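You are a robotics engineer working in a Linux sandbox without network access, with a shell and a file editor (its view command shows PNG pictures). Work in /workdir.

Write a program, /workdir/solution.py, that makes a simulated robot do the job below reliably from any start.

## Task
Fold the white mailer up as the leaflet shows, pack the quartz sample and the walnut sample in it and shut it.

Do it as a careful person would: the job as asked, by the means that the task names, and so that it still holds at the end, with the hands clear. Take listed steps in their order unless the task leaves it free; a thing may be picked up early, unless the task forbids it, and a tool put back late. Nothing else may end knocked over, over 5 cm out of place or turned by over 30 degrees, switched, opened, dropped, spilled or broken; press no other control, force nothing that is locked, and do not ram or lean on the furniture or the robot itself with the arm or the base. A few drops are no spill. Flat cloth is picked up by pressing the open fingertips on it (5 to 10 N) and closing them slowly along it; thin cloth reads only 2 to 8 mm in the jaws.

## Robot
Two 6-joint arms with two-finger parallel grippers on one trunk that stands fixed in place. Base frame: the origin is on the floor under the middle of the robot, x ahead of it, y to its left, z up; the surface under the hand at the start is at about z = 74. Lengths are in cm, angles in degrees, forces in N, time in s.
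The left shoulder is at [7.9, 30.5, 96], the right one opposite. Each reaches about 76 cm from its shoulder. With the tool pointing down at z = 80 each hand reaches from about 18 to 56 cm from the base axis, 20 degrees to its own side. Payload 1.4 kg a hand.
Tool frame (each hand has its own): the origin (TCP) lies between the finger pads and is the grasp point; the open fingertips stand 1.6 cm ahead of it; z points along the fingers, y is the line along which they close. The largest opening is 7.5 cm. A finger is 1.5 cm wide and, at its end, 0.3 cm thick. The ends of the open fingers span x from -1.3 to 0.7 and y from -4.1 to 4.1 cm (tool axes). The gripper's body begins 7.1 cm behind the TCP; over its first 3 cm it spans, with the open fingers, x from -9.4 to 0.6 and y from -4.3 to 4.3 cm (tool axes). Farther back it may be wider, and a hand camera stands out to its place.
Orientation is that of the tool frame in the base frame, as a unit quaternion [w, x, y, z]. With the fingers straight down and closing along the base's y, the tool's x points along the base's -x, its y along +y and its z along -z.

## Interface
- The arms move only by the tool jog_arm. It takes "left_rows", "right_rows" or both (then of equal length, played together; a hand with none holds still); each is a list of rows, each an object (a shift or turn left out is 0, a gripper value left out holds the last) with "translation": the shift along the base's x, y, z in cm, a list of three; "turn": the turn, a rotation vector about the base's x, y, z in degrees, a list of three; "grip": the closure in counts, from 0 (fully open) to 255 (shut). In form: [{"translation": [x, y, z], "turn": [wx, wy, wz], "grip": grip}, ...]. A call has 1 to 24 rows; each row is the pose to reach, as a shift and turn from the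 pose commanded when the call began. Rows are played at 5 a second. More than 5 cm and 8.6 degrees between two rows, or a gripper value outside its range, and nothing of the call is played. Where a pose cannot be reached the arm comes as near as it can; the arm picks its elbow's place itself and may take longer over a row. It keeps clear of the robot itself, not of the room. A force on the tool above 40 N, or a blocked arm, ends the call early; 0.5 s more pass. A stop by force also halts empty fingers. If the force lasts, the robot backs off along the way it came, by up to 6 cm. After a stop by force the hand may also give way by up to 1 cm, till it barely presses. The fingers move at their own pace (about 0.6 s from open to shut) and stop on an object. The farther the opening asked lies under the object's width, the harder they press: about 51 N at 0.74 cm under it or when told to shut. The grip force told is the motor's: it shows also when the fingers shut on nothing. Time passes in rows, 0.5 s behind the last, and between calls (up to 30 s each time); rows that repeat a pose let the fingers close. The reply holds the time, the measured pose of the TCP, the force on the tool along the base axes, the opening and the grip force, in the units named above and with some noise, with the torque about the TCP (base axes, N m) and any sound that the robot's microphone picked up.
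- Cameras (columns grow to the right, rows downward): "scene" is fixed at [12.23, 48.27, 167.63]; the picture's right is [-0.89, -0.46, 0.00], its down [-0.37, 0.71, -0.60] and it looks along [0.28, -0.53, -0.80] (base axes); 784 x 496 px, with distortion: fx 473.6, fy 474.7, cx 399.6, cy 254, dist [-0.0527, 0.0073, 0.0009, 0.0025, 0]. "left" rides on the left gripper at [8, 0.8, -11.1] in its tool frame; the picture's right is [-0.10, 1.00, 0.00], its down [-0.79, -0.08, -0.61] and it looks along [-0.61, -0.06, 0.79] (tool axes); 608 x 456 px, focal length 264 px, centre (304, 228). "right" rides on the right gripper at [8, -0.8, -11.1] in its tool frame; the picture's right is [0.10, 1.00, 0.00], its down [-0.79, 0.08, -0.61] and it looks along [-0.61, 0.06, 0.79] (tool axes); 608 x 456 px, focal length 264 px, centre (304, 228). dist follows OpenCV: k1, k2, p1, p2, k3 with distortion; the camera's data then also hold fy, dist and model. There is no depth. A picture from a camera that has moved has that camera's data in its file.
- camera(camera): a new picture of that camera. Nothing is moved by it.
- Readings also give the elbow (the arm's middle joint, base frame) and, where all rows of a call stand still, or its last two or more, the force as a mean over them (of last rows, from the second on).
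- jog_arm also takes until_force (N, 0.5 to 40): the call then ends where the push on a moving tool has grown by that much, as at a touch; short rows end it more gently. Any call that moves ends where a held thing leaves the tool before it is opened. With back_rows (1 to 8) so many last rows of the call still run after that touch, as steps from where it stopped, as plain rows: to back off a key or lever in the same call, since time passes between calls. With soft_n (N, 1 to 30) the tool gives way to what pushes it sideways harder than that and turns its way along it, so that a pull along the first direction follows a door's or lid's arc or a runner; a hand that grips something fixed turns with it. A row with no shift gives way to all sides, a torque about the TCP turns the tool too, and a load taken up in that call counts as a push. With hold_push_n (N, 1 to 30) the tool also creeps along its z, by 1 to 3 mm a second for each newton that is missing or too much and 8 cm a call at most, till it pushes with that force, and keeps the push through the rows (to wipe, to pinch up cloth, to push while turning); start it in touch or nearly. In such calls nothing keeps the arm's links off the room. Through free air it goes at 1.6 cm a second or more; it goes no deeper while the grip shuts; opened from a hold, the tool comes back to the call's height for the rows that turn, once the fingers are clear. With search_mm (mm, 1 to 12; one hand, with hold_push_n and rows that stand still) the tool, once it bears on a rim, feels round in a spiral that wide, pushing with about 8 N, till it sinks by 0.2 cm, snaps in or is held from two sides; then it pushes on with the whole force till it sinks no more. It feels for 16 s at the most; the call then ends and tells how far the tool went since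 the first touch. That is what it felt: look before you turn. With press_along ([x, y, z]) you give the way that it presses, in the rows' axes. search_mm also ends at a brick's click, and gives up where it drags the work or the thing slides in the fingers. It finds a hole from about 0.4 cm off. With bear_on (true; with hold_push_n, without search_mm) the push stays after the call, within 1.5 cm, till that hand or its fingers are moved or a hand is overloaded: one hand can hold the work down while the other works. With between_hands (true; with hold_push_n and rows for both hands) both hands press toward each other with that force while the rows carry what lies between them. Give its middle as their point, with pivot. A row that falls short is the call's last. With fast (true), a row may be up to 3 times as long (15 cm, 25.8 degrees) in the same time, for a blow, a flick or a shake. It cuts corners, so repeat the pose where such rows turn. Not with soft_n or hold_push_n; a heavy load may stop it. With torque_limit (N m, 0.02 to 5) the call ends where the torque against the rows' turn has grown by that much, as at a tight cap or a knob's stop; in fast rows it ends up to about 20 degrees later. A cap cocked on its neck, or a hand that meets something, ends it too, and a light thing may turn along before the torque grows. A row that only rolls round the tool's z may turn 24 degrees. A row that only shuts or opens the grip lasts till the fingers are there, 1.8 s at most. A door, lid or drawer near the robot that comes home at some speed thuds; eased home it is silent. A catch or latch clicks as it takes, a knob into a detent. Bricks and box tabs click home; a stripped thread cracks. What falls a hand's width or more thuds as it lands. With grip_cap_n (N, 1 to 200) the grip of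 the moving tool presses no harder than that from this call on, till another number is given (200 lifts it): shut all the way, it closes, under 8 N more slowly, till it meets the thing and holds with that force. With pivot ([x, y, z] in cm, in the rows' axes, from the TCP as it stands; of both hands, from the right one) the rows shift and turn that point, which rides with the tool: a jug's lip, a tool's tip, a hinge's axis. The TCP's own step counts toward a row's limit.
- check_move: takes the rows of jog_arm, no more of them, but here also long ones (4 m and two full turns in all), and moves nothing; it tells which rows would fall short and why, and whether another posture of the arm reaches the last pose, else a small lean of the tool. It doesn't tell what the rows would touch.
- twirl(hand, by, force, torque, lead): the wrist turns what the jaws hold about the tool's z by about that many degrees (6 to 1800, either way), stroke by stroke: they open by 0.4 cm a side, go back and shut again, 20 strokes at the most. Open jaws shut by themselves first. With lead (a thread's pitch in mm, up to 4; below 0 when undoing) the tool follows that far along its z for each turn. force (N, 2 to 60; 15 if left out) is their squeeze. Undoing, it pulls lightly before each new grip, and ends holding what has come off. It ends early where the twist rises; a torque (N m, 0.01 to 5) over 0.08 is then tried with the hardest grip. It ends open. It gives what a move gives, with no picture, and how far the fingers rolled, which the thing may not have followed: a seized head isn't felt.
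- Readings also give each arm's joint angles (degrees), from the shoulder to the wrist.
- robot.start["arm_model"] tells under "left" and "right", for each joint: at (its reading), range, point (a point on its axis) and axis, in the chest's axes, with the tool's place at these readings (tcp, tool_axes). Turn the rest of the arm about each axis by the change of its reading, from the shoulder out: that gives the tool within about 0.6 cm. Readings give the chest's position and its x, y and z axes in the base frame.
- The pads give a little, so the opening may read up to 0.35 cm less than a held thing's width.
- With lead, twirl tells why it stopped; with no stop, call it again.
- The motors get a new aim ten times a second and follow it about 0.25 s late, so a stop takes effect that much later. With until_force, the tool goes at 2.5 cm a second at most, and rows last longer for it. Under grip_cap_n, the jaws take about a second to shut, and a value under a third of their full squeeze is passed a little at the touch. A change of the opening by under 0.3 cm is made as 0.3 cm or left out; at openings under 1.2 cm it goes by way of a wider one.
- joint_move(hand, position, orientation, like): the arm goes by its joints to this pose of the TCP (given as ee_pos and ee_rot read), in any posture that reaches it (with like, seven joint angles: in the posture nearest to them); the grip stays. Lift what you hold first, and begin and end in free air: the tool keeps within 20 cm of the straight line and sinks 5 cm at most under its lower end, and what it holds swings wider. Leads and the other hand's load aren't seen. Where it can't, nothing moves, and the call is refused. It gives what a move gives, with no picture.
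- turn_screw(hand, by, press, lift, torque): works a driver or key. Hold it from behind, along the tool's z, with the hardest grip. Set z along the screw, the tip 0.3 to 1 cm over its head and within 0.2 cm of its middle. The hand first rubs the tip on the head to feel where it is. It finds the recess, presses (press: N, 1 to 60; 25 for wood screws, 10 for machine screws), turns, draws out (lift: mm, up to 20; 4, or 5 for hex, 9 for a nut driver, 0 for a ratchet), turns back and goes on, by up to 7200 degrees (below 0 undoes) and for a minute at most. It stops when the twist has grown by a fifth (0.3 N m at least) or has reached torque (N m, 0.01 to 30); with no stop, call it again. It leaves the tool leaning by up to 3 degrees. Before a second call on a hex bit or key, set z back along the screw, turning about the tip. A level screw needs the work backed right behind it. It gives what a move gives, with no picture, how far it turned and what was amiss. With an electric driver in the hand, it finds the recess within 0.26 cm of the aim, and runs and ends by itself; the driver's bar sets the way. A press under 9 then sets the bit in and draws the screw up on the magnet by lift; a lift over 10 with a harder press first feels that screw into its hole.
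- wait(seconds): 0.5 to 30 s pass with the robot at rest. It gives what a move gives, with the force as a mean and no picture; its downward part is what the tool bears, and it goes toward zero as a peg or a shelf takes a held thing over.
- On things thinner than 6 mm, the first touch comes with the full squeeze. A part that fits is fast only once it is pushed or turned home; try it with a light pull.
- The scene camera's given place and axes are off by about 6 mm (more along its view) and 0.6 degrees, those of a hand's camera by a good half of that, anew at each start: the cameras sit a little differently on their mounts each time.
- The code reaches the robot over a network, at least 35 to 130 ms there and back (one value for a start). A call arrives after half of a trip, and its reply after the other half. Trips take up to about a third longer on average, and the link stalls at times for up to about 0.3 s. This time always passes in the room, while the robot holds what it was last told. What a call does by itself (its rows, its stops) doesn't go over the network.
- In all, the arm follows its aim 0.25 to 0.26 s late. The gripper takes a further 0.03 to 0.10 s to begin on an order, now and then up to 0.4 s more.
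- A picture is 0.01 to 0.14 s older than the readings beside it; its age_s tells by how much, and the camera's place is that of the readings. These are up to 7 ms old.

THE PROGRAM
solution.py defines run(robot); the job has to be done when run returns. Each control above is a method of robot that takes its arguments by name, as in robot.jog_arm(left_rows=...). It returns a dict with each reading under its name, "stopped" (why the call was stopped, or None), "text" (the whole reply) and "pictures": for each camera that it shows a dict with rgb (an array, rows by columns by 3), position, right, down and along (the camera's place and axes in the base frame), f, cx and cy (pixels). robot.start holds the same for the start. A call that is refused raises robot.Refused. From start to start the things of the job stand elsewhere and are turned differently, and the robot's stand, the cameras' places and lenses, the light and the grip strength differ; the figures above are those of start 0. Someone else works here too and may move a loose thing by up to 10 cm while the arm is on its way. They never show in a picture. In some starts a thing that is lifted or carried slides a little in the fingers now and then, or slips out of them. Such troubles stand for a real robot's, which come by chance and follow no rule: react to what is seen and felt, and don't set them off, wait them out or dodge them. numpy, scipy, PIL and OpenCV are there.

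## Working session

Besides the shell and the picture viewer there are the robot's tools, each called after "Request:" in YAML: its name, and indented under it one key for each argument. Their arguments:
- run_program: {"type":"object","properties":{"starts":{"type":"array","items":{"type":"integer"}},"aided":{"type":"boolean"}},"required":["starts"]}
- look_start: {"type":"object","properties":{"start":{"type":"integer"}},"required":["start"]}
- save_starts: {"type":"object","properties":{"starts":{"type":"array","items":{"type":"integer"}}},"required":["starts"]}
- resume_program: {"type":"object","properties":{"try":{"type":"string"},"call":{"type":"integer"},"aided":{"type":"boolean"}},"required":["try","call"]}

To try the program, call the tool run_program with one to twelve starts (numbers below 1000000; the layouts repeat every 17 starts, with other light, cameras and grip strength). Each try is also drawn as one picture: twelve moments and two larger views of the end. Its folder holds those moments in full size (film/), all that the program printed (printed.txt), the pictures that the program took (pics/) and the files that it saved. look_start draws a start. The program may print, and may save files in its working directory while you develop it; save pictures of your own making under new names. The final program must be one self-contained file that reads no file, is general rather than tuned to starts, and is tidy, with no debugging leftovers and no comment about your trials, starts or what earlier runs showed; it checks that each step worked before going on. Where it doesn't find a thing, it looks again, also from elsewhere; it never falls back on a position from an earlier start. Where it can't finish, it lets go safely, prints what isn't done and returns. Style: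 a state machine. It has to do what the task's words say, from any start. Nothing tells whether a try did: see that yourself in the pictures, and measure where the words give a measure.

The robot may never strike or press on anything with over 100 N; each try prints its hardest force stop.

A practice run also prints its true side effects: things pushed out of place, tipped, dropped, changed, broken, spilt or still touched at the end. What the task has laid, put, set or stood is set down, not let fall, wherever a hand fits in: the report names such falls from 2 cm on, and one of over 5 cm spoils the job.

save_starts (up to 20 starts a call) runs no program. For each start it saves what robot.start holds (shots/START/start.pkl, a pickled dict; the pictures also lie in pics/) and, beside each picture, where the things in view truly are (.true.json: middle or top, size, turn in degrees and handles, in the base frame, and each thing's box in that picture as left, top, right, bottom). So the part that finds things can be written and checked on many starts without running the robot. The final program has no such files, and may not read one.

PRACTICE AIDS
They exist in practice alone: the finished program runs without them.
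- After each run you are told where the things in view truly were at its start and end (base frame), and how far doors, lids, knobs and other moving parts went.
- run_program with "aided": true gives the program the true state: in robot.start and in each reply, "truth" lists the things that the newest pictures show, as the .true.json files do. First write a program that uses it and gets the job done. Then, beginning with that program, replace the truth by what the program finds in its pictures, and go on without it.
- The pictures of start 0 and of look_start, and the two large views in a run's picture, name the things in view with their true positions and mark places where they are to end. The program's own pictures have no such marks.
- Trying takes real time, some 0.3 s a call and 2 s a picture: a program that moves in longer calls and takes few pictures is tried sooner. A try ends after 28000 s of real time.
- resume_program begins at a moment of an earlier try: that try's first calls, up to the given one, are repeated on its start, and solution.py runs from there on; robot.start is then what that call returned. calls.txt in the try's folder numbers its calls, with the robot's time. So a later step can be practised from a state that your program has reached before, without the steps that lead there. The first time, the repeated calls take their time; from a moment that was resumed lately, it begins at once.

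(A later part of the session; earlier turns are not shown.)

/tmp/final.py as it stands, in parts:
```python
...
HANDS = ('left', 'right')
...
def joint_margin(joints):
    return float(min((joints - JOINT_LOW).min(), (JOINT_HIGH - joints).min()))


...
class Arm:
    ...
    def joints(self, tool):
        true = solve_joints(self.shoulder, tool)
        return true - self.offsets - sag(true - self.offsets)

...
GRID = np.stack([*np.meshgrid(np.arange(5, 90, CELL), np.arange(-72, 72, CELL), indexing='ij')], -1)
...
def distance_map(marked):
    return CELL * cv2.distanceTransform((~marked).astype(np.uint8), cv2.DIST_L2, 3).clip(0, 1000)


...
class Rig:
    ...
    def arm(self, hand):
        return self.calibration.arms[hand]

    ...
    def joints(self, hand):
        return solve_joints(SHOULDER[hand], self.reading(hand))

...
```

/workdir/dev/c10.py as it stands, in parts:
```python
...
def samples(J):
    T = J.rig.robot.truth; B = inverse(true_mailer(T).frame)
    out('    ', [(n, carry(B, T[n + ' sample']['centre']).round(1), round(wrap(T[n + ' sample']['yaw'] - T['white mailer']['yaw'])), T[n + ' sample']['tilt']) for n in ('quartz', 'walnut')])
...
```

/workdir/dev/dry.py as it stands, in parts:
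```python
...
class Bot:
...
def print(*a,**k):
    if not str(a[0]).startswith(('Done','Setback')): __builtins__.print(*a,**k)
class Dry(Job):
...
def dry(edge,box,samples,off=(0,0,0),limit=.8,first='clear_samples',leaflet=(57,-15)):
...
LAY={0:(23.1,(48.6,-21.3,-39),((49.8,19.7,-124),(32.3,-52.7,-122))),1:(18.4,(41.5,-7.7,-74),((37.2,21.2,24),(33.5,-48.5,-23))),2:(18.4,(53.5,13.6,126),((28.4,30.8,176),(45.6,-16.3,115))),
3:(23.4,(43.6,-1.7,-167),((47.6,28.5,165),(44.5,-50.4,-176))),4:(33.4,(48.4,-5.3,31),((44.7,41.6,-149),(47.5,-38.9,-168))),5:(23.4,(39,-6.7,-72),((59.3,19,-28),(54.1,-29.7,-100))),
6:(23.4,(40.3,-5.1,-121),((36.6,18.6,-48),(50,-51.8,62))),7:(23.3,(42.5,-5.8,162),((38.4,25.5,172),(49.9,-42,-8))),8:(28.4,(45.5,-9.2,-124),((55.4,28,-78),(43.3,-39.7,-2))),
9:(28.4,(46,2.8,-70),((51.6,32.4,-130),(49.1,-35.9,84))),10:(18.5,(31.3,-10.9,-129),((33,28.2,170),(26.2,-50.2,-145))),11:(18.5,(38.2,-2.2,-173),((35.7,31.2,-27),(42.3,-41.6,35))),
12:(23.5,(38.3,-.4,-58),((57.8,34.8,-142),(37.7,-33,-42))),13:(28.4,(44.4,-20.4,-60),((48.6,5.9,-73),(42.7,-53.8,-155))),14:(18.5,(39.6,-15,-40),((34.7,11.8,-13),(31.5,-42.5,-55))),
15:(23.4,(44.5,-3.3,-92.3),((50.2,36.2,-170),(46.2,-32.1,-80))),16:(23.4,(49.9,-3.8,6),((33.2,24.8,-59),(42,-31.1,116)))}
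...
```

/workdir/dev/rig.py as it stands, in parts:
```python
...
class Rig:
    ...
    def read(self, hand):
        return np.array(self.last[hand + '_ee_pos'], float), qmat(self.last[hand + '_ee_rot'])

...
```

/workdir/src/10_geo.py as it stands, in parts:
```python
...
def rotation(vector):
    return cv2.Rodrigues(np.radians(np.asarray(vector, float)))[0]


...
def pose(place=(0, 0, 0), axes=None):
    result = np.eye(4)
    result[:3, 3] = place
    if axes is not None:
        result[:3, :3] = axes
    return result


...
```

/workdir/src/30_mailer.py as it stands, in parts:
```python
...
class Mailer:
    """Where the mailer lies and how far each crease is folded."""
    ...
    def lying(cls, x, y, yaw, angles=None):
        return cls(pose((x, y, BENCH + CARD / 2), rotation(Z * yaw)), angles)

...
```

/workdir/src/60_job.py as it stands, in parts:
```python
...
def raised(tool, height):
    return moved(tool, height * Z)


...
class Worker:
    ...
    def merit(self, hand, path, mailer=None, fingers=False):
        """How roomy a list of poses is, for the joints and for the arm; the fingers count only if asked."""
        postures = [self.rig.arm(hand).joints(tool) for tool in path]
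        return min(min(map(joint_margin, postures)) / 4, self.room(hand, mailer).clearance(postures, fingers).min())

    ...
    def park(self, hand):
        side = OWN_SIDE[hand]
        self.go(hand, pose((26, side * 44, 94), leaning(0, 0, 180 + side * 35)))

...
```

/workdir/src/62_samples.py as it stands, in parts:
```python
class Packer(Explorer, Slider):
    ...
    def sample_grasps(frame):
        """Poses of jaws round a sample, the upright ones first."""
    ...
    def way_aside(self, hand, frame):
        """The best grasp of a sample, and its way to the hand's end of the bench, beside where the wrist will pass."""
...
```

View /workdir/pics/a.png

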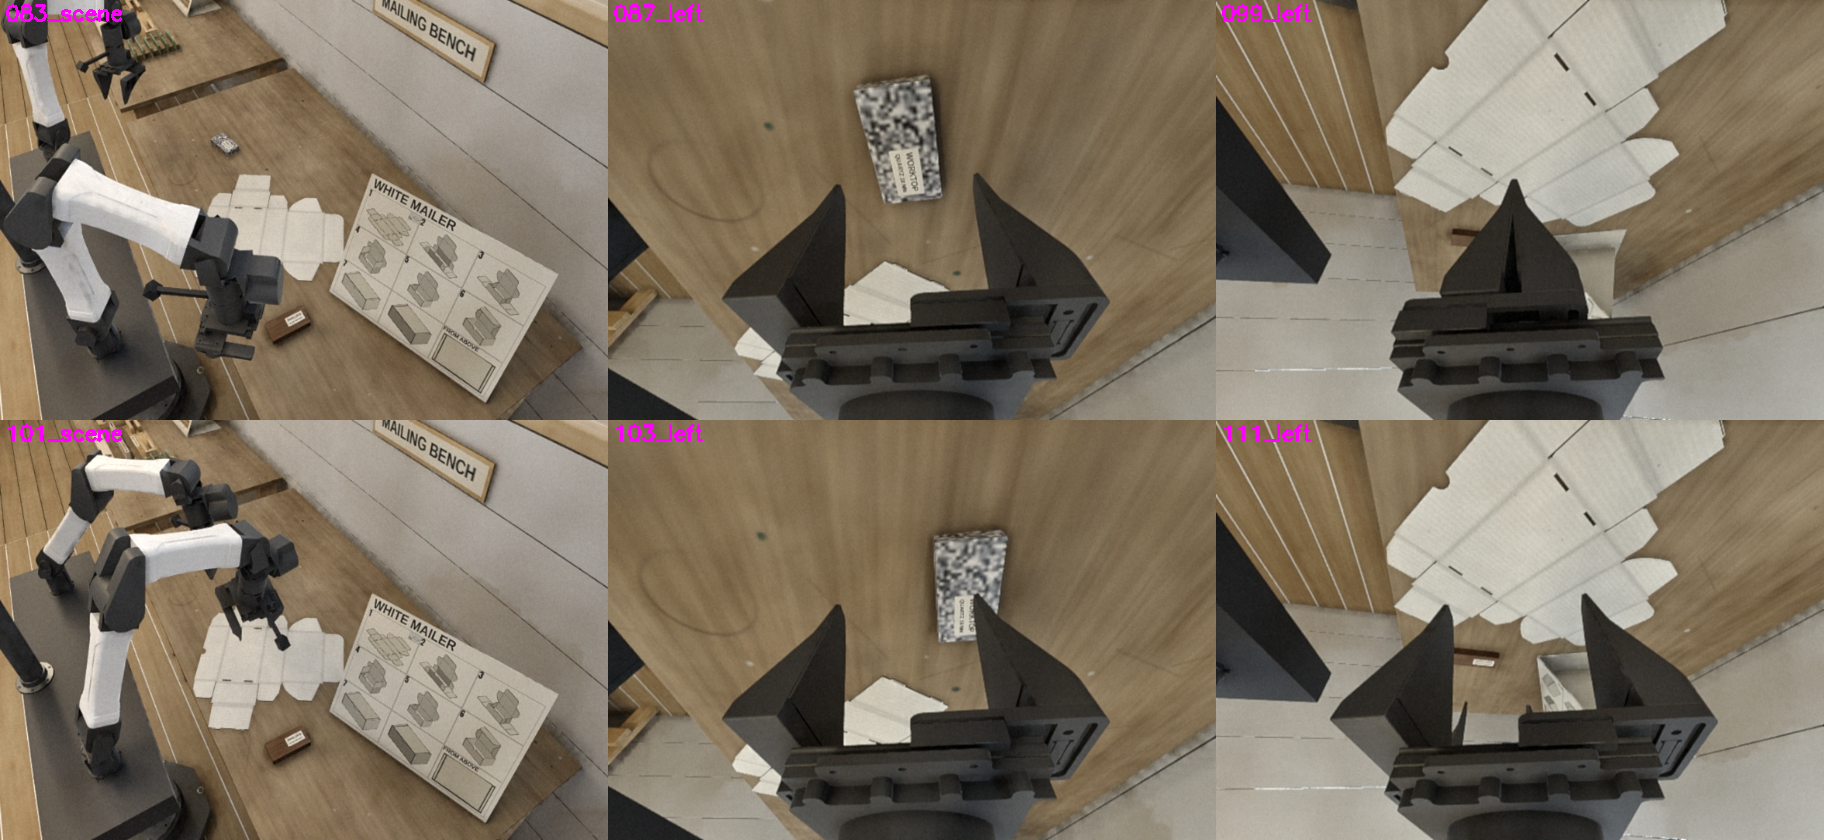

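```bash
cd /workdir; cat dev/dry.py; cat src/20_arm.py src/45_room.py src/50_rig.py
```

```text
# kinematic dry run: perfect robot, observations = the program's own expectations
import sys,glob,time,traceback
for _f in sorted(glob.glob('/workdir/src/[1-8]*.py')): exec(compile(open(_f).read(),_f,'exec'))
from scipy.spatial.transform import Rotation as Rot
class Bot:
    Refused=KeyError
    def __init__(s):
        s.T={h:pose((31,35*OWN_SIDE[h],96),np.diag([-1.,1,-1])) for h in HANDS}; s.o=dict.fromkeys(HANDS,7.5); s.n=0; s.rows=0; s.job=None; s.worst={}
        s.start=s.reply(); s.start['pictures']={c:{'rgb':np.full((9,9,3),99,'u1')} for c in CAMERAS}
    def reply(s):
        r={'stopped':None,'heard':'click, click'}
        for h in HANDS:
            q=Rot.from_matrix(s.T[h][:3,:3]).as_quat(); r[h+'_ee_pos']=s.T[h][:3,3].copy(); r[h+'_ee_rot']=q[[3,0,1,2]]; r[h+'_contact_force']=[0,0,s.n*8]
            r[h+'_opening']=max(s.o[h],4.96 if s.job and s.job.state in('clear_samples','pack_samples') and any(f.name in('pick_up','set_down') for f in traceback.extract_stack()) else .23)
        return r
    def check_move(s,**k): return {'text':''}
    def wait(s,seconds): s.n+=1; return s.reply()
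    def jog_arm(s,**k):
        s.n+=1; J=s.job; T0=dict(s.T); fn=[f.name for f in traceback.extract_stack() if f.filename[-8:] not in('dry.py',) and 'src' in f.filename and f.name not in('move','jog','<genexpr>','run')]
        key='/'.join(fn[-2:]); n=len(k.get('left_rows') or k['right_rows']); s.rows+=n; assert n<=24
        for i in range(n):
            for h in HANDS:
                if h+'_rows' in k:
                    r=k[h+'_rows'][i]; new=pose(T0[h][:3,3]+r['translation'],rotation(r['turn'])@T0[h][:3,:3]); d=apart(new,s.T[h]); assert d[0]<=5 and d[1]<=8.6 and 0<=r['grip']<=255,(key,d,r)
                    s.T[h]=new; s.o[h]=7.5*(1-r['grip']/255)
            if i%2 and i<n-1: continue
            q={h:solve_joints(SHOULDER[h],s.T[h]) for h in HANDS}; B={h:J.rig.arm(h).balls(q[h],s.o[h]) for h in HANDS}
            w=s.worst.setdefault(key,{})
            def note(a,v): w[a]=min(w.get(a,99),v)
            note('arms',(np.linalg.norm(B['left'][:,None]-B['right'],axis=2)-BALL_RADIUS-BALL_RADIUS[:,None]).min())
            for h in HANDS:
                if h+'_rows' not in k: continue
                b=B[h]; m=np.minimum(q[h]-JOINT_LOW,JOINT_HIGH-q[h]); note(h[0]+'j%d'%(m.argmin()+1),m.min()/4)
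                note(h[0]+'deck',(np.linalg.norm(np.maximum(np.maximum(ROBOT_DECK[0]-b,b-ROBOT_DECK[1]),0),axis=-1)-BALL_RADIUS).min())
                note(h[0]+'bench',np.where((b[:,0]>J.edge-BALL_RADIUS)&(BALL_SIDE==0),b[:,2]-BENCH-BALL_RADIUS,9).min()+.5)
                note(h[0]+'clutter',(map_value(J.clutter,b)-BALL_RADIUS).min()+2)
                for f in J.samples.values():
                    if 'pick_up' not in fn and 'set_down' not in fn and fn[-1] not in ('clear_samples','pack_samples'): note(h[0]+'sample',(slab_distance(b,f,SAMPLE_OUTLINE,1.8)-BALL_RADIUS).min())
        return s.reply()
def print(*a,**k):
    if not str(a[0]).startswith(('Done','Setback')): __builtins__.print(*a,**k)
class Dry(Job):
    state=''; off=np.zeros(3)
    def trace(s,tag,hands=None):
        if tag.startswith('STATE'): s.state=tag[6:]
        if tag.startswith('SETBACK'): print('  ',s.state,[f'{t.name}:{t.lineno}' for t in traceback.extract_tb(sys.exc_info()[2])][1:]); raise RuntimeError(tag)
    def look(s): s.rig.robot.n+=3; s.rig.robot.pics=getattr(s.rig.robot,'pics',0)+3; return []
    def observe(s,views,creases=None,guesses=None,span=0):
        fn=[f.name for f in traceback.extract_stack()]
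        if fn[-2]=='tip_blank': s.mailer=guesses[3]
        if 'crease_wall' in fn and fn[-2]=='survey': s.mailer=s.mailer.folded({n:86 for n in('front','back') if s.mailer.angles[n]==84})
    def samples_in(s,views): return list(s.samples.values()) if s.which is None else [s.samples[s.which]]
    def pick_up(s,hand,plan): s.which=hand; return Job.pick_up(s,hand,plan)
    def slide_box(s,goal):
        was=s.mailer; Job.slide_box(s,goal)
        s.mailer=Mailer.lying(*(goal.centre[:2]+s.off[:2]),goal.yaw+s.off[2],s.mailer.angles) if s.mailer is not was else was
def dry(edge,box,samples,off=(0,0,0),limit=.8,first='clear_samples',leaflet=(57,-15)):
    global find_blank
    bot=Bot(); J=Dry(bot); bot.job=J; J.edge=edge; J.mailer=Mailer.lying(*box); J.off=np.array(off,float); J.rig.look=lambda c:None
    find_blank=lambda v:J.mailer
    J.clutter=distance_map((GRID[...,0]>leaflet[0])&(GRID[...,1]<leaflet[1])&(GRID[...,1]>leaflet[1]-32))
    J.samples={h:pose((x,y,74.9),rotation(Z*a)) for h,(x,y,a) in zip(HANDS,samples)}; t=time.time()
    try: J.run(first)
    except RuntimeError as e: print('   STOP',e)
    print(f'edge {edge} off {off}: calls {bot.n} pics {bot.pics} rows {bot.rows} cpu {time.time()-t:.0f}', '; '.join(k+' '+','.join(f'{a}={v:.1f}' for a,v in w.items() if v<limit) for k,w in bot.worst.items() if min(w.values())<limit))
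    return J
LAY={0:(23.1,(48.6,-21.3,-39),((49.8,19.7,-124),(32.3,-52.7,-122))),1:(18.4,(41.5,-7.7,-74),((37.2,21.2,24),(33.5,-48.5,-23))),2:(18.4,(53.5,13.6,126),((28.4,30.8,176),(45.6,-16.3,115))),
3:(23.4,(43.6,-1.7,-167),((47.6,28.5,165),(44.5,-50.4,-176))),4:(33.4,(48.4,-5.3,31),((44.7,41.6,-149),(47.5,-38.9,-168))),5:(23.4,(39,-6.7,-72),((59.3,19,-28),(54.1,-29.7,-100))),
6:(23.4,(40.3,-5.1,-121),((36.6,18.6,-48),(50,-51.8,62))),7:(23.3,(42.5,-5.8,162),((38.4,25.5,172),(49.9,-42,-8))),8:(28.4,(45.5,-9.2,-124),((55.4,28,-78),(43.3,-39.7,-2))),
9:(28.4,(46,2.8,-70),((51.6,32.4,-130),(49.1,-35.9,84))),10:(18.5,(31.3,-10.9,-129),((33,28.2,170),(26.2,-50.2,-145))),11:(18.5,(38.2,-2.2,-173),((35.7,31.2,-27),(42.3,-41.6,35))),
12:(23.5,(38.3,-.4,-58),((57.8,34.8,-142),(37.7,-33,-42))),13:(28.4,(44.4,-20.4,-60),((48.6,5.9,-73),(42.7,-53.8,-155))),14:(18.5,(39.6,-15,-40),((34.7,11.8,-13),(31.5,-42.5,-55))),
15:(23.4,(44.5,-3.3,-92.3),((50.2,36.2,-170),(46.2,-32.1,-80))),16:(23.4,(49.9,-3.8,6),((33.2,24.8,-59),(42,-31.1,116)))}
def lay(n,off=(0,0,0),**k):
    e,b,s=LAY[n]; print('#',n,end=' '); return dry(e,b,s,off,leaflet=(e+41,-18),**k)
def _drag(s):
    Job.drag_blank(s); g=(s.edge+11.7,np.interp(s.edge,(21,22,32),(18,14,11))); o=s.off*(1.1/1.2,2.5/1.2,1)
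    s.mailer=Mailer.lying(g[0]+o[0],g[1]+o[1],181+o[2],s.mailer.angles)
Dry.drag_blank=_drag
# ------------------------------------------------------------------ the arms

HANDS = ('left', 'right')
OWN_SIDE = {'left': 1, 'right': -1}
SHOULDER = {hand: pose((6, 30 * side, 96)) for hand, side in OWN_SIDE.items()}
ROBOT_DECK = (np.array([-20, -45, 81.0]), np.array([15.7, 45, 86.0]))
LINKS = np.array([(0, 0, 0), (2.0, 0, 0), (0, 0, 26.4), (0, 0, 25.23), (0, 0, 7.4), (0, 0, 0)])
JOINT_AXES = (Z, Y, Y, Y, -X, Z)
WRIST = np.array([-4.45, 0.0, -16.6])
JOINT_LOW = np.array([-148, -88, 10, -74.2, -88, -118])
JOINT_HIGH = np.array([148, 118, 161, 101.8, 88, 118])
BENT_ELBOW = 36
TIP = np.array([0, 0, 1.6])
HOME_JOINTS = np.array([0, 27.7, 88.4, 64, 0, 0])


def other(hand):
    return HANDS[1 - HANDS.index(hand)]


def link_frames(shoulder, joints):
    """The frame of each link, and last that of the tool."""
    frames = [shoulder]
    for link, axis, angle in zip(LINKS, JOINT_AXES, joints):
        frames.append(frames[-1] @ pose(link, rotation(axis * angle)))
    return frames[1:] + [frames[-1] @ pose(-WRIST)]


def solve_joints(shoulder, tool):
    """The joint angles for a pose of the tool; the elbow is straight where that is too far."""
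    tool = inverse(shoulder) @ tool
    wrist = carry(tool, WRIST)
    yaw = math.atan2(wrist[1], wrist[0])
    axes = rotation(-Z * math.degrees(yaw)) @ tool[:3, :3]
    side = math.asin(max(-1.0, min(1.0, axes[1, 2])))
    pitch = math.atan2(axes[0, 2], axes[2, 2]) % (2 * math.pi)
    across = np.array([math.cos(pitch), 0, -math.sin(pitch)])
    roll = math.atan2(-across @ axes[:, 1], across @ axes[:, 0])
    upper, fore, last = LINKS[2:5, 2]
    out = math.hypot(wrist[0], wrist[1]) - LINKS[1, 0] - last * math.sin(pitch)
    up = wrist[2] - last * math.cos(pitch)
    bend = math.acos(max(-1.0, min(1.0, (out ** 2 + up ** 2 - upper ** 2 - fore ** 2) / (2 * upper * fore))))
    lift = math.atan2(out, up) - math.atan2(fore * math.sin(bend), upper + fore * math.cos(bend))
    return np.degrees([yaw, lift, bend, pitch - lift - bend, side, roll])


def joint_margin(joints):
    return float(min((joints - JOINT_LOW).min(), (JOINT_HIGH - joints).min()))


def sag(joints):
    """How far the arm's weight bends each joint beyond what its motor reads."""
    upper, fore, pitch = np.radians(np.cumsum(joints[1:4]))
    wrist = 1.8 * math.sin(pitch)
    elbow = wrist + 5.2 * math.sin(fore)
    sideways = math.cos(pitch) * math.sin(math.radians(joints[4]))
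    return np.array([0, 0.038 * (elbow + 8.2 * math.sin(upper)), 0.03 * elbow, 0.3 * wrist, 0.37 * sideways, 0])


def make_balls():
    """Balls that together make up an arm: link (6 is the tool), finger's side or 0, middle and radius."""
    finger = [(0, 0.15, 1.15, 0.5), (-0.1, 0.25, 0.3, 0.65), (-1.2, 0.25, 0.1, 0.55), (-0.1, 0.4, -1.0, 0.8),
              (-1.4, 0.4, -1.0, 0.7), (-2.6, 0.4, -1.2, 0.6), (-0.3, 0.6, -2.6, 1.0), (-2.1, 0.6, -2.6, 0.9),
              (-3.9, 0.6, -2.7, 0.9), (-0.6, 1.0, -4.5, 1.3), (-3.2, 1.0, -4.5, 1.3), (-5.8, 1.0, -4.6, 1.2),
              (-0.3, 1.5, -6.0, 1.4), (-3.0, 1.3, -6.3, 1.4), (-5.5, 1.3, -6.3, 1.4), (-8.0, 1.3, -6.3, 1.4)]
    balls = [(6, side, x, side * y, z, r) for side in (1, -1) for x, y, z, r in finger]
    balls += [(6, 0, x, y, -8.4, 1.6) for x in (-8, -5.6, -3.2, -0.8) for y in (-3, -1, 1, 3)]
    balls += [(6, 0, -0.5, y, -6.9, 1.3) for y in (-3, -1, 1, 3)]
    balls += [(6, 0, -4.45, 0, z, 3.2) for z in (-12, -15, -18)]
    balls += [(6, 0, x, 0, -12.5, 1.0) for x in (0, 2, 4, 6)] + [(6, 0, 8.7, 0, -12.3, 2.2)]
    balls += [(3, 0, x, 0, z, 3.5) for x, z in ((-3, 7.4), (-6, 7.4), (0, 3.5), (-4.5, 2.5), (0, 0))]
    balls += [(2, 0, -5.5 + k * 0.8, 0, 4 * k, 4.0) for k in range(6)] + [(1, 0, 0, 0, z, 4.5) for z in range(2, 30, 5)]
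    balls = np.array(balls)
    return balls[:, 0].astype(int), balls[:, 1], balls[:, 2:5], balls[:, 5]


BALL_LINK, BALL_SIDE, BALL_MIDDLE, BALL_RADIUS = make_balls()


class Arm:
    """Where an arm truly is when it reads certain joint angles.

    Its errors are the offsets of the six readings, then the shift and the turn of its shoulder. In the
    middle of its reach the readings place the tool nearly right, whatever their offsets."""

    def __init__(self, hand, errors):
        self.offsets = errors[:6]
        self.shoulder = SHOULDER[hand] @ shifted(errors[6:] + (0, 0, 0, 0.13 * OWN_SIDE[hand], -0.77, 0))
        miss = self.tool(HOME_JOINTS) - link_frames(SHOULDER[hand], HOME_JOINTS)[6]
        self.shoulder[:3, 3] += 0.09 * Z - 0.86 * (miss[:3, 3] - errors[6:9])

    def frames(self, joints):
        return link_frames(self.shoulder, joints + self.offsets + sag(joints))

    def tool(self, joints):
        return self.frames(joints)[6]

    def joints(self, tool):
        true = solve_joints(self.shoulder, tool)
        return true - self.offsets - sag(true - self.offsets)

    def balls(self, joints, opening):
        """The middles of the arm's balls."""
        frames = np.array(self.frames(joints))[BALL_LINK]
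        local = BALL_MIDDLE + np.outer(BALL_SIDE, Y) * opening / 2
        return np.einsum('nij,nj->ni', frames[:, :3, :3], local) + frames[:, :3, 3]


# ------------------------------------------------------------------ keeping clear

def slab_distance(points, frame, outline, thickness):
    """About how far points are from a convex slab that lies round the x-y plane of its frame."""
    local = carry(inverse(frame), points)
    normals, bounds = half_planes(outline)
    beside = (local @ normals.T - bounds).max(-1)
    return np.hypot(np.maximum(beside, 0), np.maximum(np.abs(local[..., 2]) - thickness / 2, 0))


class Room:
    """What one arm has to keep clear of: bench, robot, mailer, samples and whatever else stands about."""

    def __init__(self, arm, opening, other_arm, mailer, samples, clutter):
        self.arm, self.opening, self.other_arm, self.clutter = arm, opening, other_arm, clutter
        self.slabs = [(frame, SAMPLE_OUTLINE, SAMPLE[2]) for frame in samples]
        if mailer:
            self.slabs += [(frame, PANELS[name].outline, CARD) for name, frame in mailer.frames().items()]

    def clearance(self, postures, fingers=True):
        """For each set of joint angles the least gap round the arm, with or without its fingers."""
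        balls = np.array([self.arm.balls(joints, self.opening) for joints in postures])
        deck = np.linalg.norm(np.maximum(np.maximum(ROBOT_DECK[0] - balls, balls - ROBOT_DECK[1]), 0), axis=-1)
        squares = (balls ** 2).sum(-1)[..., None] + (self.other_arm ** 2).sum(-1) - 2 * balls @ self.other_arm.T
        arm = (np.sqrt(np.maximum(squares, 0)) - BALL_RADIUS).min(-1)
        gaps = [balls[..., 2] - BENCH, deck - 1, arm - 2, map_value(self.clutter, balls)]
        gaps += [slab_distance(balls, *slab) for slab in self.slabs]
        return (np.min(gaps, 0) - BALL_RADIUS)[:, fingers | (BALL_SIDE == 0)].min(1)

    def passes(self, a, b, ends, gap):
        """Whether the straight way between two postures is clear; less will do close to the whole way's ends."""
        postures = np.linspace(a, b, int(joint_span(a, b) / 2) + 2)
        needed = np.min([np.minimum(gap, own - 0.3 + np.abs(postures - end).max(1) / 12) for end, own in ends], 0)
        return bool((self.clearance(postures) >= needed).all())

    def way(self, start, goal, gap):
        """Postures that lead from start to goal clear of everything, or None."""
        ends = list(zip((start, goal), self.clearance([start, goal])))
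        if self.passes(start, goal, ends, gap):
            return [start, goal]
        random = np.random.default_rng(0)
        trees = ([[start]], [[goal]])
        for attempt in range(400):
            tree, other = trees[attempt % 2], trees[1 - attempt % 2]
            branch = tree[random.integers(len(tree))]
            tool = self.arm.tool(branch[-1])
            tool[:3, 3] += (Z * random.uniform(0, 1) - tool[:3, 2] * random.uniform(0, 1)) * random.uniform(3, 14)
            stray = random.normal(size=6) * (5, 5, 3, 12, 12, 20) * min(1.0, attempt / 40)
            posture = self.arm.joints(shifted_in_place(tool, stray))
            if joint_margin(posture) < 4 or not self.passes(branch[-1], posture, ends, gap):
                continue
            tree.append(branch + [posture])
            for rest in sorted(other, key=lambda b: joint_span(posture, b[-1]))[:3]:
                if self.passes(posture, rest[-1], ends, gap):
                    way = tree[-1] + rest[::-1]
                    return self.shortened(way[::-1] if attempt % 2 else way, ends, gap)
        return None

    def shortened(self, way, ends, gap):
        for k in range(len(way) - 2, 0, -1):
            if self.passes(way[k - 1], way[k + 1], ends, gap):
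                del way[k]
        return way


def joint_span(a, b):
    return float((np.abs(a - b) * (1.5, 1.5, 1.3, 1, 0.8, 0.5)).max())


def shifted_in_place(tool, six):
    return pose(tool[:3, 3] + six[:3], rotation(six[3:]) @ tool[:3, :3])


# ------------------------------------------------------------------ moving

SHUT, OPEN = 0.0, 7.5


class Setback(Exception):
    """A step did not go as it should."""


def quaternion_axes(quaternion):
    w, *vector = unit(quaternion)
    size = np.linalg.norm(vector)
    return rotation(np.array(vector) / (size + 1e-12) * math.degrees(2 * math.atan2(size, w)))


class Rig:
    """Moves the hands to true poses, whatever their readings' errors, and takes pictures."""

    def __init__(self, robot):
        self.robot = robot
        self.reply = robot.start
        self.calibration = Calibration()
        self.command = {hand: self.reading(hand) for hand in HANDS}
        self.target = {hand: self.tool(hand) for hand in HANDS}
        self.jaws = {hand: OPEN for hand in HANDS}
        self.holding = set()
        self.heard = []
        self.woods = {camera: [wood_blueness(robot.start['pictures'][camera]['rgb'])] for camera in CAMERAS}

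    def recalibrate(self, calibration):
        self.calibration = calibration
        self.target = {hand: self.tool(hand) for hand in HANDS}

    def arm(self, hand):
        return self.calibration.arms[hand]

    def reading(self, hand):
        return pose(self.reply[hand + '_ee_pos'], quaternion_axes(self.reply[hand + '_ee_rot']))

    def joints(self, hand):
        return solve_joints(SHOULDER[hand], self.reading(hand))

    def tool(self, hand):
        return self.arm(hand).tool(self.joints(hand))

    def strain(self, hand):
        """How far the fingertips are told to go beyond where they are."""
        return carry(self.target[hand], TIP) - carry(self.tool(hand), TIP)

    def opening(self, hand):
        return self.reply[hand + '_opening']

    def force(self, hand):
        return np.array(self.reply[hand + '_contact_force'], float)

    def as_command(self, hand, tool):
        return link_frames(SHOULDER[hand], self.arm(hand).joints(tool))[6]

    def as_row(self, hand, command, opening):
        start = self.command[hand]
        return {'translation': (command[:3, 3] - start[:3, 3]).tolist(),
                'turn': rotation_vector(command[:3, :3] @ start[:3, :3].T).tolist(),
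                'grip': int(round(255 * (1 - opening / OPEN)))}

    def reachable(self, hand, path):
        """How many poses of a path the robot would take a hand through before it falls short."""
        rows = [self.as_row(hand, self.as_command(hand, tool), self.jaws[hand]) for tool in path]
        short = re.search(r'would fall short: rows? (\d+)', self.robot.check_move(**{hand + '_rows': rows})['text'])
        return int(short[1]) - 1 if short else len(path)

    def move(self, paths, jaws=None, step=3.0, turn=7.5, rest=0, **options):
        """Take the hands through their lists of poses together; False if that was cut short.

        jaws gives for a hand its opening, or one for each pose."""
        jaws = jaws or {}
        paths = {hand: [self.target[hand]] for hand in jaws if hand not in paths} | paths
        count = max(map(len, paths.values()))
        paths = {hand: [self.target[hand], *path] + path[-1:] * (count - len(path)) for hand, path in paths.items()}
        widths = {hand: np.broadcast_to(jaws.get(hand, self.jaws[hand]), count) for hand in paths}
        rows = {hand: [] for hand in paths}
        for k in range(count):
            gaps = np.array([apart(path[k], path[k + 1]) for path in paths.values()])
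            parts = max(1, math.ceil((gaps / (step, turn)).max() - 1e-3))
            for hand, path in paths.items():
                before = widths[hand][max(k - 1, 0)]
                rows[hand] += [(between(path[k], path[k + 1], share), before + share * (widths[hand][k] - before))
                               for share in np.arange(1, parts + 1) / parts]
        rows = {hand: row + row[-1:] * rest for hand, row in rows.items()}
        total = len(next(iter(rows.values())))
        return all(self.jog({hand: row[k:k + 22] for hand, row in rows.items()}, options) for k in range(0, total, 22))

    def jog(self, rows, options):
        commands = {hand: [self.as_command(hand, tool) for tool, _ in row] for hand, row in rows.items()}
        lead = max((np.array(apart(self.command[h], commands[h][0])) / (4.9, 8.4)).max() for h in rows)
        arguments = {}
        for hand, row in rows.items():
            start = self.command[hand]
            extra = [between(start, commands[hand][0], k / math.ceil(lead)) for k in range(1, math.ceil(lead))]
            widths = [row[0][1]] * len(extra) + [width for _, width in row]
            arguments[hand + '_rows'] = [self.as_row(hand, *aim) for aim in zip(extra + commands[hand], widths)]
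        self.reply = self.robot.jog_arm(**arguments, **options)
        self.heard += re.findall(r'\w+', self.reply.get('heard', ''))
        stopped = self.reply['stopped'] or ''
        cut_short = bool(stopped) or any('reach' in key for key in self.reply)
        idle = {hand: [(self.target[hand], self.jaws[hand])] for hand in HANDS if hand not in rows}
        for hand, row in rows.items():
            self.command[hand], (self.target[hand], self.jaws[hand]) = commands[hand][-1], row[-1]
        for hand in HANDS:
            if 'now the measured one' in stopped or cut_short and hand in rows:
                self.command[hand], self.target[hand] = self.reading(hand), self.tool(hand)
        brushed = re.search(r'row (\d+) \((\w+) hand\): the held thing left', stopped)
        if brushed and brushed[2] not in self.holding:
            done = max(0, int(brushed[1]) - 1 - len(extra))
            return (not idle or self.jog(idle, {})) and self.jog({hand: row[done:] for hand, row in rows.items()}, options)
        return not cut_short

    def wait(self, seconds):
        self.reply = self.robot.wait(seconds=seconds)

    def look(self, camera):
        return self.view(camera, self.robot.camera(camera=camera)['pictures'][camera])

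    def view(self, camera, picture):
        joints, openings = ({hand: read(hand) for hand in HANDS} for read in (self.joints, self.opening))
        self.woods[camera].append(wood_blueness(picture['rgb']))
        return View(camera, picture, joints, openings, np.percentile(self.woods[camera], 35)).place(self.calibration)
```

```bash
cd /workdir; cat src/42_find.py; cat src/61_slide.py src/65_drag.py; cat b.sh o.sh; cat dev/final.py
```

```text
# ------------------------------------------------------------------ searching the bench

SAMPLE = np.array([10.0, 5.0, 1.8])
SAMPLE_OUTLINE = np.array([(5, 2.5, 0), (-5, 2.5, 0), (-5, -2.5, 0), (5, -2.5, 0)], float)
CELL = 0.5
GRID = np.stack([*np.meshgrid(np.arange(5, 90, CELL), np.arange(-72, 72, CELL), indexing='ij')], -1)


def from_above(view, image, height=BENCH):
    """An image of a view as a map of the bench, and where that map is valid."""
    points = np.dstack([GRID, np.full(GRID.shape[:2], height)])
    pixels, depth = view.project(points)
    steep = view.frame[2, 3] - height > 0.3 * np.linalg.norm(points - view.frame[:3, 3], axis=2)
    return view.sample(image, pixels), (view.sample(view.clear, pixels) > 0.99) & (depth > 3) & steep


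def map_value(image, points):
    cells = np.clip(((points[..., :2] - GRID[0, 0]) / CELL).round().astype(int), 0, np.array(image.shape[:2]) - 1)
    return image[cells[..., 0], cells[..., 1]]


def distance_map(marked):
    return CELL * cv2.distanceTransform((~marked).astype(np.uint8), cv2.DIST_L2, 3).clip(0, 1000)


def footprint(outlines):
    """The cells of the map that lie under any of these convex outlines."""
    covered = np.zeros(GRID.shape[:2], np.uint8)
    for outline in outlines:
        cv2.fillConvexPoly(covered, ((outline[:, :2] - GRID[0, 0]) / CELL).round().astype(np.int32)[:, ::-1].copy(), 1)
    return covered > 0


def tints(view, height=BENCH):
    """A map of a view's brightness, redness and yellowness as they differ from the bench's, and where it is valid."""
    rgb, valid = from_above(view, view.rgb, height)
    red, green, blue = np.moveaxis(np.log(rgb.astype(np.float32) + 5), -1, 0)
    tint = np.dstack([green, red - green, green - blue])
    near = tint[valid & (GRID[..., 0] > 32) & (GRID[..., 0] < 70) & (np.abs(GRID[..., 1]) < 56)]
    if len(near) < 500:
        return tint, valid & False
    warmth = near[:, 1] + near[:, 2]
    return tint - np.median(near[warmth > np.percentile(warmth, 85) - 0.12], 0), valid


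def find_blank(views):
    """The flat blank whose outline lies best on the steps from white to dark."""
    slopes, counts = np.zeros((2, *GRID.shape[:2]), np.float32), np.zeros(GRID.shape[:2], np.float32)
    for view in views:
        blue, valid = from_above(view, view.blue)
        slope = np.array(np.gradient(cv2.GaussianBlur(np.log(blue + 10), (0, 0), 1.0)))
        valid = cv2.erode(valid.astype(np.uint8), np.ones((5, 5), np.uint8))
        slopes += valid * slope / np.maximum(np.hypot(*slope), 0.04)
        counts += valid
    slopes = [cv2.GaussianBlur(slope / np.maximum(counts, 1), (0, 0), 1.0) for slope in slopes]
    cut, half, best = EDGE_PARENT < 0, int(31 / CELL), (-np.inf,)
    for yaw in range(0, 360, 3):
        axes = rotation(Z * yaw)[:2]
        cells = tuple((EDGE_POINT[cut] @ axes.T / CELL + half).round().astype(int).T)
        score = 0
        for slope, outward in zip(slopes, axes @ EDGE_OUT[cut].T):
            kernel = np.zeros((2 * half + 1, 2 * half + 1), np.float32)
            np.add.at(kernel, cells, -outward)
            score = score + cv2.filter2D(slope, -1, kernel, borderType=cv2.BORDER_CONSTANT)
        best = max(best, (score.max(), *GRID[np.unravel_index(score.argmax(), score.shape)], yaw))
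    return Mailer.lying(*best[1:])


def fit_calibration(views):
    """The flat blank and the errors of joints and cameras; each arm's are sought from several offsets of its wrist."""
    errors = np.zeros((3, 18))
    own = [[view for view in views if view.camera == camera] for camera in CAMERAS]
    errors[:2, 12:15] = [mount_shift(some) for some in own[:2]]
    blank = find_blank([view.place(Calibration(errors)) for view in views])
    for index in range(len(HANDS)):
        fits = []
        for offsets in itertools.product((0, -5, 5), repeat=2):
            errors[index, [3, 5]] = offsets
            fits.append(Fit(own[index] + own[2], blank, Calibration(errors), ON_BENCH, {}, (25, 15, 8, 4), calibrate=True))
            if fits[-1].share() > 0.85:
                break
        best = max(fits, key=lambda fit: fit.score)
        blank, errors[index, [3, 5]] = best.mailer, best.calibration.errors[index, [3, 5]]
    start = Calibration(errors)
    return Fit([view.place(start) for view in views], blank, start, ON_BENCH, {}, (20, 12, 8, 5, 3, 2), calibrate=True)


def find_edge(views, covered):
    """The x of the bench's front edge: the last step in colour that the views agree on; None if they show none."""
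    steps = []
    for view in views:
        tint, valid = tints(view)
        valid = ((valid & ~covered)[2:] & (valid & ~covered)[:-2]).reshape(len(tint) - 2, -1, 16).all(2)
        step = np.abs(np.median((tint[2:] - tint[:-2]).reshape(*valid.shape, 16, 3), 2)) @ (1, 2, 2)
        steps.append(np.where(valid, step, -1)[:, 3:-3])
    profile = np.array([np.percentile(row[row >= 0], 30) if (row >= 0).sum() > 4 else 0 for row in np.hstack(steps)])
    xs = GRID[1:-1, 0, 0]
    rows = np.flatnonzero((xs > ROBOT_DECK[1][0] + 1) & (xs < 42))
    leads = [min(profile[k], 0.3) + profile[k] / 100 - profile[k + 3:rows[-1] + 8].max() for k in rows]
    top = rows[np.argmax(leads)] + np.arange(-1, 2)
    return float(np.average(xs[top], weights=profile[top] ** 2)) if max(leads) > 0.03 else None


def find_clutter(views, covered):
    """The cells under anything large that stands on the far part of the bench: most views show no wood there."""
    votes = np.zeros(GRID.shape[:2])
    for view in views:
        tint, valid = tints(view)
        votes += valid * np.where(cv2.blur(tint[..., 1], (3, 3)) < -0.05, 1, -1.5)
    pale = ((votes > 0) & ~covered & (GRID[..., 0] > 45)).astype(np.uint8)
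    pale = cv2.morphologyEx(pale, cv2.MORPH_CLOSE, np.ones((5, 5), np.uint8))
    return cv2.morphologyEx(pale, cv2.MORPH_OPEN, np.ones((17, 17), np.uint8)) > 0


def find_samples(views, covered):
    """Blocks of a sample's size whose colour is not the bench's, the plainest first."""
    height = BENCH + SAMPLE[2] / 2
    odd, counts = np.zeros((2, *GRID.shape[:2]), np.float32)
    for view in views:
        tint, valid = tints(view, height)
        weight = (valid & ~covered) / (np.linalg.norm(GRID - view.frame[:2, 3], axis=2) + 15) ** 2
        odd += weight * np.clip(np.abs(tint[..., 1]) / 0.06 + np.abs(tint[..., 0]) - 0.4, 0, 1)
        counts += weight
    odd = np.where(counts > 0, odd / (counts + 1e-9), 0.3).astype(np.float32)
    offsets, yaws, scores = GRID[:37, :37] - GRID[18, 18], np.arange(0, 180, 4), []
    for yaw in yaws:
        beyond = (np.abs(offsets @ rotation(Z * yaw)[:2, :2]) - SAMPLE[:2] / 2).max(-1)
        inside, ring = np.clip(0.5 - beyond, 0, 1), np.clip(np.minimum(beyond, 2.5 - beyond), 0, 1)
        scores.append(cv2.filter2D(odd, -1, (inside / inside.sum() - ring / ring.sum()).astype(np.float32)))
    scores, found = np.array(scores), []
    while scores.max() > 0.48:
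        turn, *cell = np.unravel_index(scores.argmax(), scores.shape)
        found.append(pose((*GRID[tuple(cell)], height), rotation(Z * yaws[turn])))
        scores[:, np.linalg.norm(GRID - GRID[tuple(cell)], axis=2) < 6] = 0
    return found


HOLD_R = 3.4


class Slider(Worker):
    """Moves the box about by its raised front wall."""

    def wall_grasp(self, side, x, lean, camera):
        """A pose of jaws round the front wall, from above."""
        angle = self.mailer.angles['front']
        y, z = behind(angle, HOLD_R + (len(self.packed) > 1), 0)
        return Stance(self.mailer, side).hand((x, -FLOOR_Y - y, z), (lean, angle - 90), camera)

    def pinch_wall(self, hand, tool):
        self.go(hand, withdrawn(tool, 5), 3.5)
        self.confirm()
        self.move({hand: [tool]}, step=1.2)
        self.move({}, {hand: SHUT}, rest=3)
        if self.rig.opening(hand) < 0.1:
            raise Setback('the jaws have missed the front wall')
        self.holding.add(hand)
        return self.grip_on(hand)

    def slide_box(self, goal):
        """Slide the box by its front wall to the goal, with a new hold where the wrist runs out of play."""
        for _ in range(6):
            if self.lies_at(goal, *((0.6, 2.5) if self.exacting else (1.3, 5))):
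                return
            start, self.exacting = self.mailer, False
            boxes = [Mailer(between(start.frame, goal.frame, share), start.angles) for share in np.linspace(0, 1, 19)]
            plans = []
            for hand, x, lean, camera in itertools.product(HANDS, (-2.8, 2.8), (0, -20, 20, -35, 35), (0, 180)):
                tools = [box.frame @ inverse(start.frame) @ self.wall_grasp(1, x, lean, camera) for box in boxes]
                merits = [min(self.merit(hand, [tool], box), joint_margin(self.rig.arm(hand).joints(withdrawn(tool, 5))))
                          for tool, box in zip(tools, boxes)]
                count = next((k for k, merit in enumerate(merits) if merit < 1), len(merits))
                plans.append((count + min(merits[:count] + [3]) / 4 - abs(lean) / 100, count, hand, tools[0]))
            _, count, hand, tool = max(plans, key=lambda plan: plan[0])
            if count < 3:
                break
            grip = self.pinch_wall(hand, tool)
            self.move({hand: [grip(box, start.angles['front']) for box in boxes[:count]]}, rest=2)
            self.mailer = boxes[count - 1]
            self.let_go(hand)
            self.survey({'front': (), 'back': ()})
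        raise Setback('the box will not slide into place')


BLANK_MIDDLE = np.array([0, 5.0, 0])
PRESS_SPOTS = np.array([(x, y, 0.0) for x, y in both_halves(
    [(4, -9.3), (12, -8.6), (13.2, -3), (13.2, 3), (19.5, -2), (19.5, 2), (12, 8.6), (11.2, 17.8), (4, 19), (3.5, 25.5)])])
CREEP = 1.15


class Dragger(Worker):
    """Slides the flat blank about under two fingertips."""

    def drag_blank(self):
        """Slide the blank to the open middle of the bench, turn it there, and slide a side flap out over the edge."""
        goal = Mailer.lying(self.edge + 11.7, np.interp(self.edge, (21, 22, 32), (18, 14, 11)), 181)
        clearing = np.array([max(38, self.edge + 13), 7, goal.centre[2]])
        for _ in range(12):
            for hand in HANDS:
                self.overlook(hand, carry(self.mailer.frame, BLANK_MIDDLE))
            views = self.look()
            self.observe(views, guesses=[self.mailer.level(), Mailer(find_blank(views).frame, self.mailer.angles)])
            middle, turn = carry(self.mailer.frame, BLANK_MIDDLE), wrap(goal.yaw - self.mailer.yaw)
            shift = carry(goal.frame, BLANK_MIDDLE) - middle
            if abs(goal.centre[0] - self.mailer.centre[0]) < 1.1 and abs(shift[1]) < 2.5 and abs(turn) < 5:
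                return
            if abs(turn) > 25:
                shift = clearing - middle
                turn = turn if np.linalg.norm(shift) < 8 else 0
            shift = shift * 16 / max(16.0, np.linalg.norm(shift))
            turn = np.clip(turn, -52, 52)
            self.stroke(middle, CREEP * shift, CREEP * turn)
            self.mailer = Mailer(pose(shift) @ turned(Z, middle, turn) @ self.mailer.frame, self.mailer.angles)
        raise Setback('the blank will not slide into place')

    def stroke_path(self, hand, middle, shift, turn):
        """The way of one hand's fingertips, on a flap well out to its side."""
        ideal, plans = middle + 16 * OWN_SIDE[hand] * heading(90 - turn / 2), []
        flat = PRESS_SPOTS[((PRESS_SPOTS[:, 1] < FLOOR_Y) | (self.mailer.angles['back'] < 8))
                           & ((PRESS_SPOTS[:, 1] > -FLOOR_Y) | (self.mailer.angles['front'] < 8))]
        for spot in sorted(carry(self.mailer.frame, flat), key=lambda p: np.linalg.norm(p - ideal))[:5]:
            tips = [carry(turned(Z, middle, share * turn), spot) + share * shift for share in np.linspace(0, 1, 6)]
            for lean in (12, 25, 40):
                path = []
                for tip in tips:
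                    toward = math.degrees(math.atan2(*(SHOULDER[hand][:3, 3] - tip)[1::-1]))
                    axes = leaning(toward - 25 * OWN_SIDE[hand], lean, toward)
                    path.append(pose((*tip[:2], BENCH - 0.2) - axes @ TIP, axes))
                inside = min(tip[0] for tip in tips) - self.edge - 1
                plans.append((min(2.0, inside, self.merit(hand, path)), path))
        return max(plans, key=lambda plan: plan[0])[1]

    def stroke(self, middle, shift, turn):
        """Press two fingertips on the blank and lead them on, aiming beyond by as much as the arms give way."""
        rig, paths = self.rig, {}
        for hand in HANDS:
            paths[hand] = self.stroke_path(hand, middle, shift, turn)
            self.go(hand, raised(paths[hand][0], 3), SHUT)
        self.move({hand: [raised(path[0], 1.2), path[0], path[0]] for hand, path in paths.items()}, step=1)
        self.trace('pressed')
        going = rig.move({hand: path[1:] for hand, path in paths.items()}, step=1.5)
        for _ in range(4):
            short = {hand: (carry(path[-1], TIP) - carry(rig.tool(hand), TIP)) * (1, 1, 0) for hand, path in paths.items()}
            self.trace(f'short {list(short.values())}')
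            if not going or max(map(np.linalg.norm, short.values())) < 0.7:
                break
            if max(np.linalg.norm(rig.strain(hand)) for hand in HANDS) > 5:
                break
            going = rig.move({hand: [moved(rig.target[hand], short[hand])] for hand in HANDS}, step=0.6, rest=1)
        ends = {hand: moved(rig.target[hand], -rig.strain(hand) * (1, 1, 0)) for hand in HANDS}
        self.move({hand: [raised(end, 0.3), raised(end, 1), raised(end, 3)] for hand, end in ends.items()}, step=1.2)


#!/bin/bash
# b.sh experiment [statefile]
cd /workdir; cat src/[1-8]*.py dev/dbg2.py dev/aid2.py $2 dev/$1.py > solution.py; python -c "exec(open('solution.py').read())"
#!/bin/bash
cd /workdir; n=${1:-$(ls -d runs/* | tail -1 | cut -c6-8)}; for d in runs/${n}_*; do echo "== $d"; grep '\*\|^   !\|FAIL' $d/out.txt | grep -v "heard': 'click, click'" | cut -c1-210; done; date
# builds the final file: no traces, no dev lines
import glob, re, sys
text = ''.join(open(f).read() for f in sorted(glob.glob('/workdir/src/[1-8]*.py')))
lines = [l for l in text.split('\n') if not l.strip().startswith('self.trace(') and not l.rstrip().endswith('# dev')]
text = '\n'.join(lines)
text = text.replace("    def run(self, state='explore'):\n        setbacks, upset = collections.Counter(), False\n",
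                    "    def run(self):\n        state, setbacks, upset = 'explore', collections.Counter(), False\n")
text = re.sub(r'\n+(?=# -{20})', '\n\n\n', text)
text = re.sub(r'(# -{20}.*\n(?:#.*\n)*)\n+(?=def |class )', r'\1\n\n', text)
text = re.sub(r'\n{4,}', '\n\n\n', text).rstrip('\n') + '\n'
assert 'trace' not in text and 'truth' not in text
compile(text, 'solution.py', 'exec')
open(sys.argv[1], 'w').write(text)
print(len(text.split('\n')), 'lines; longest', max(map(len, text.split('\n'))))
```

```bash
cd /workdir; cat > dev/reach.py <<'E'
exec(open('/workdir/dev/dry.py').read())
def mk(n):
    e,b,s=LAY[n]; bot=Bot(); J=Dry(bot); bot.job=J; J.edge=e; J.mailer=Mailer.lying(*b)
    J.clutter=distance_map((GRID[...,0]>e+41)&(GRID[...,1]<-18)&(GRID[...,1]>-50))
    J.samples={h:pose((x,y,74.9),rotation(Z*a)) for h,(x,y,a) in zip(HANDS,s)}
    for h in HANDS: J.park(h)
    return J
E
cat > /tmp/r1.py <<'E'
exec(open('/workdir/dev/reach.py').read())
J=mk(8)
for x,y,a in [(55.4,28,-78),(61,25.2,-80),(58,25,-80),(65,25,-80),(69,19,-28),(68,35,-142)]:
    f=pose((x,y,74.9),rotation(Z*a)); J.samples['left']=f
    G=J.sample_grasps(f); arm=J.rig.arm('left')
    m=[(J.merit('left',[raised(g,7),g]),k) for k,g in enumerate(G)]
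    b,k=max(m); print(x,y,a,'best',round(b,2),k,arm.joints(raised(G[k],7)).round(),arm.joints(G[k]).round())
    w=J.way_aside('left',f); print('    way',[round(joint_margin(arm.joints(t))) for t in [raised(w[0],7)]+w],arm.joints(raised(w[0],7)).round())
E
python /tmp/r1.py
```

```text
55.4 28 -78 best 5.44 7 [  0.  55.  44.  77. -20.  77.] [  0.  60.  51.  65. -20.  77.]
    way [14, 26, 25, 46, 47] [-7. 63. 29. 88. -0. 71.]
61 25.2 -80 best -2.54 13 [-17.  84.  -0. 111.  26.  60.] [-17.  91.  -0. 104.  26.  60.]
    way [-10, -10, -10, -1, 0] [-17.  84.  -0. 111.  26.  60.]
58 25 -80 best 5.12 6 [  6.  63.  36.  80. -20. -94.] [  6.  68.  41.  69. -20. -94.]
    way [14, 24, 23, 57, 57] [ -3.  65.  24.  86. -20.  76.]
65 25 -80 best -2.54 13 [-16.  85.  -0. 110.  26.  61.] [-16.  91.  -0. 104.  26.  61.]
    way [-10, -10, -10, -1, 0] [-16.  85.  -0. 110.  26.  61.]
69 19 -28 best 1.88 15 [ -7.  62.  42.  33. -15.  15.] [ -7.  69.  45.  24. -15.  15.]
    way [32, 35, 35, 34, 34] [ -7.  62.  42.  33. -15.  15.]
68 35 -142 best 1.88 16 [ -1.  62.  41.  40.  26. -30.] [ -1.  68.  44.  30.  26. -30.]
    way [31, 34, 34, 34, 34] [ -1.  62.  41.  40.  26. -30.]
```

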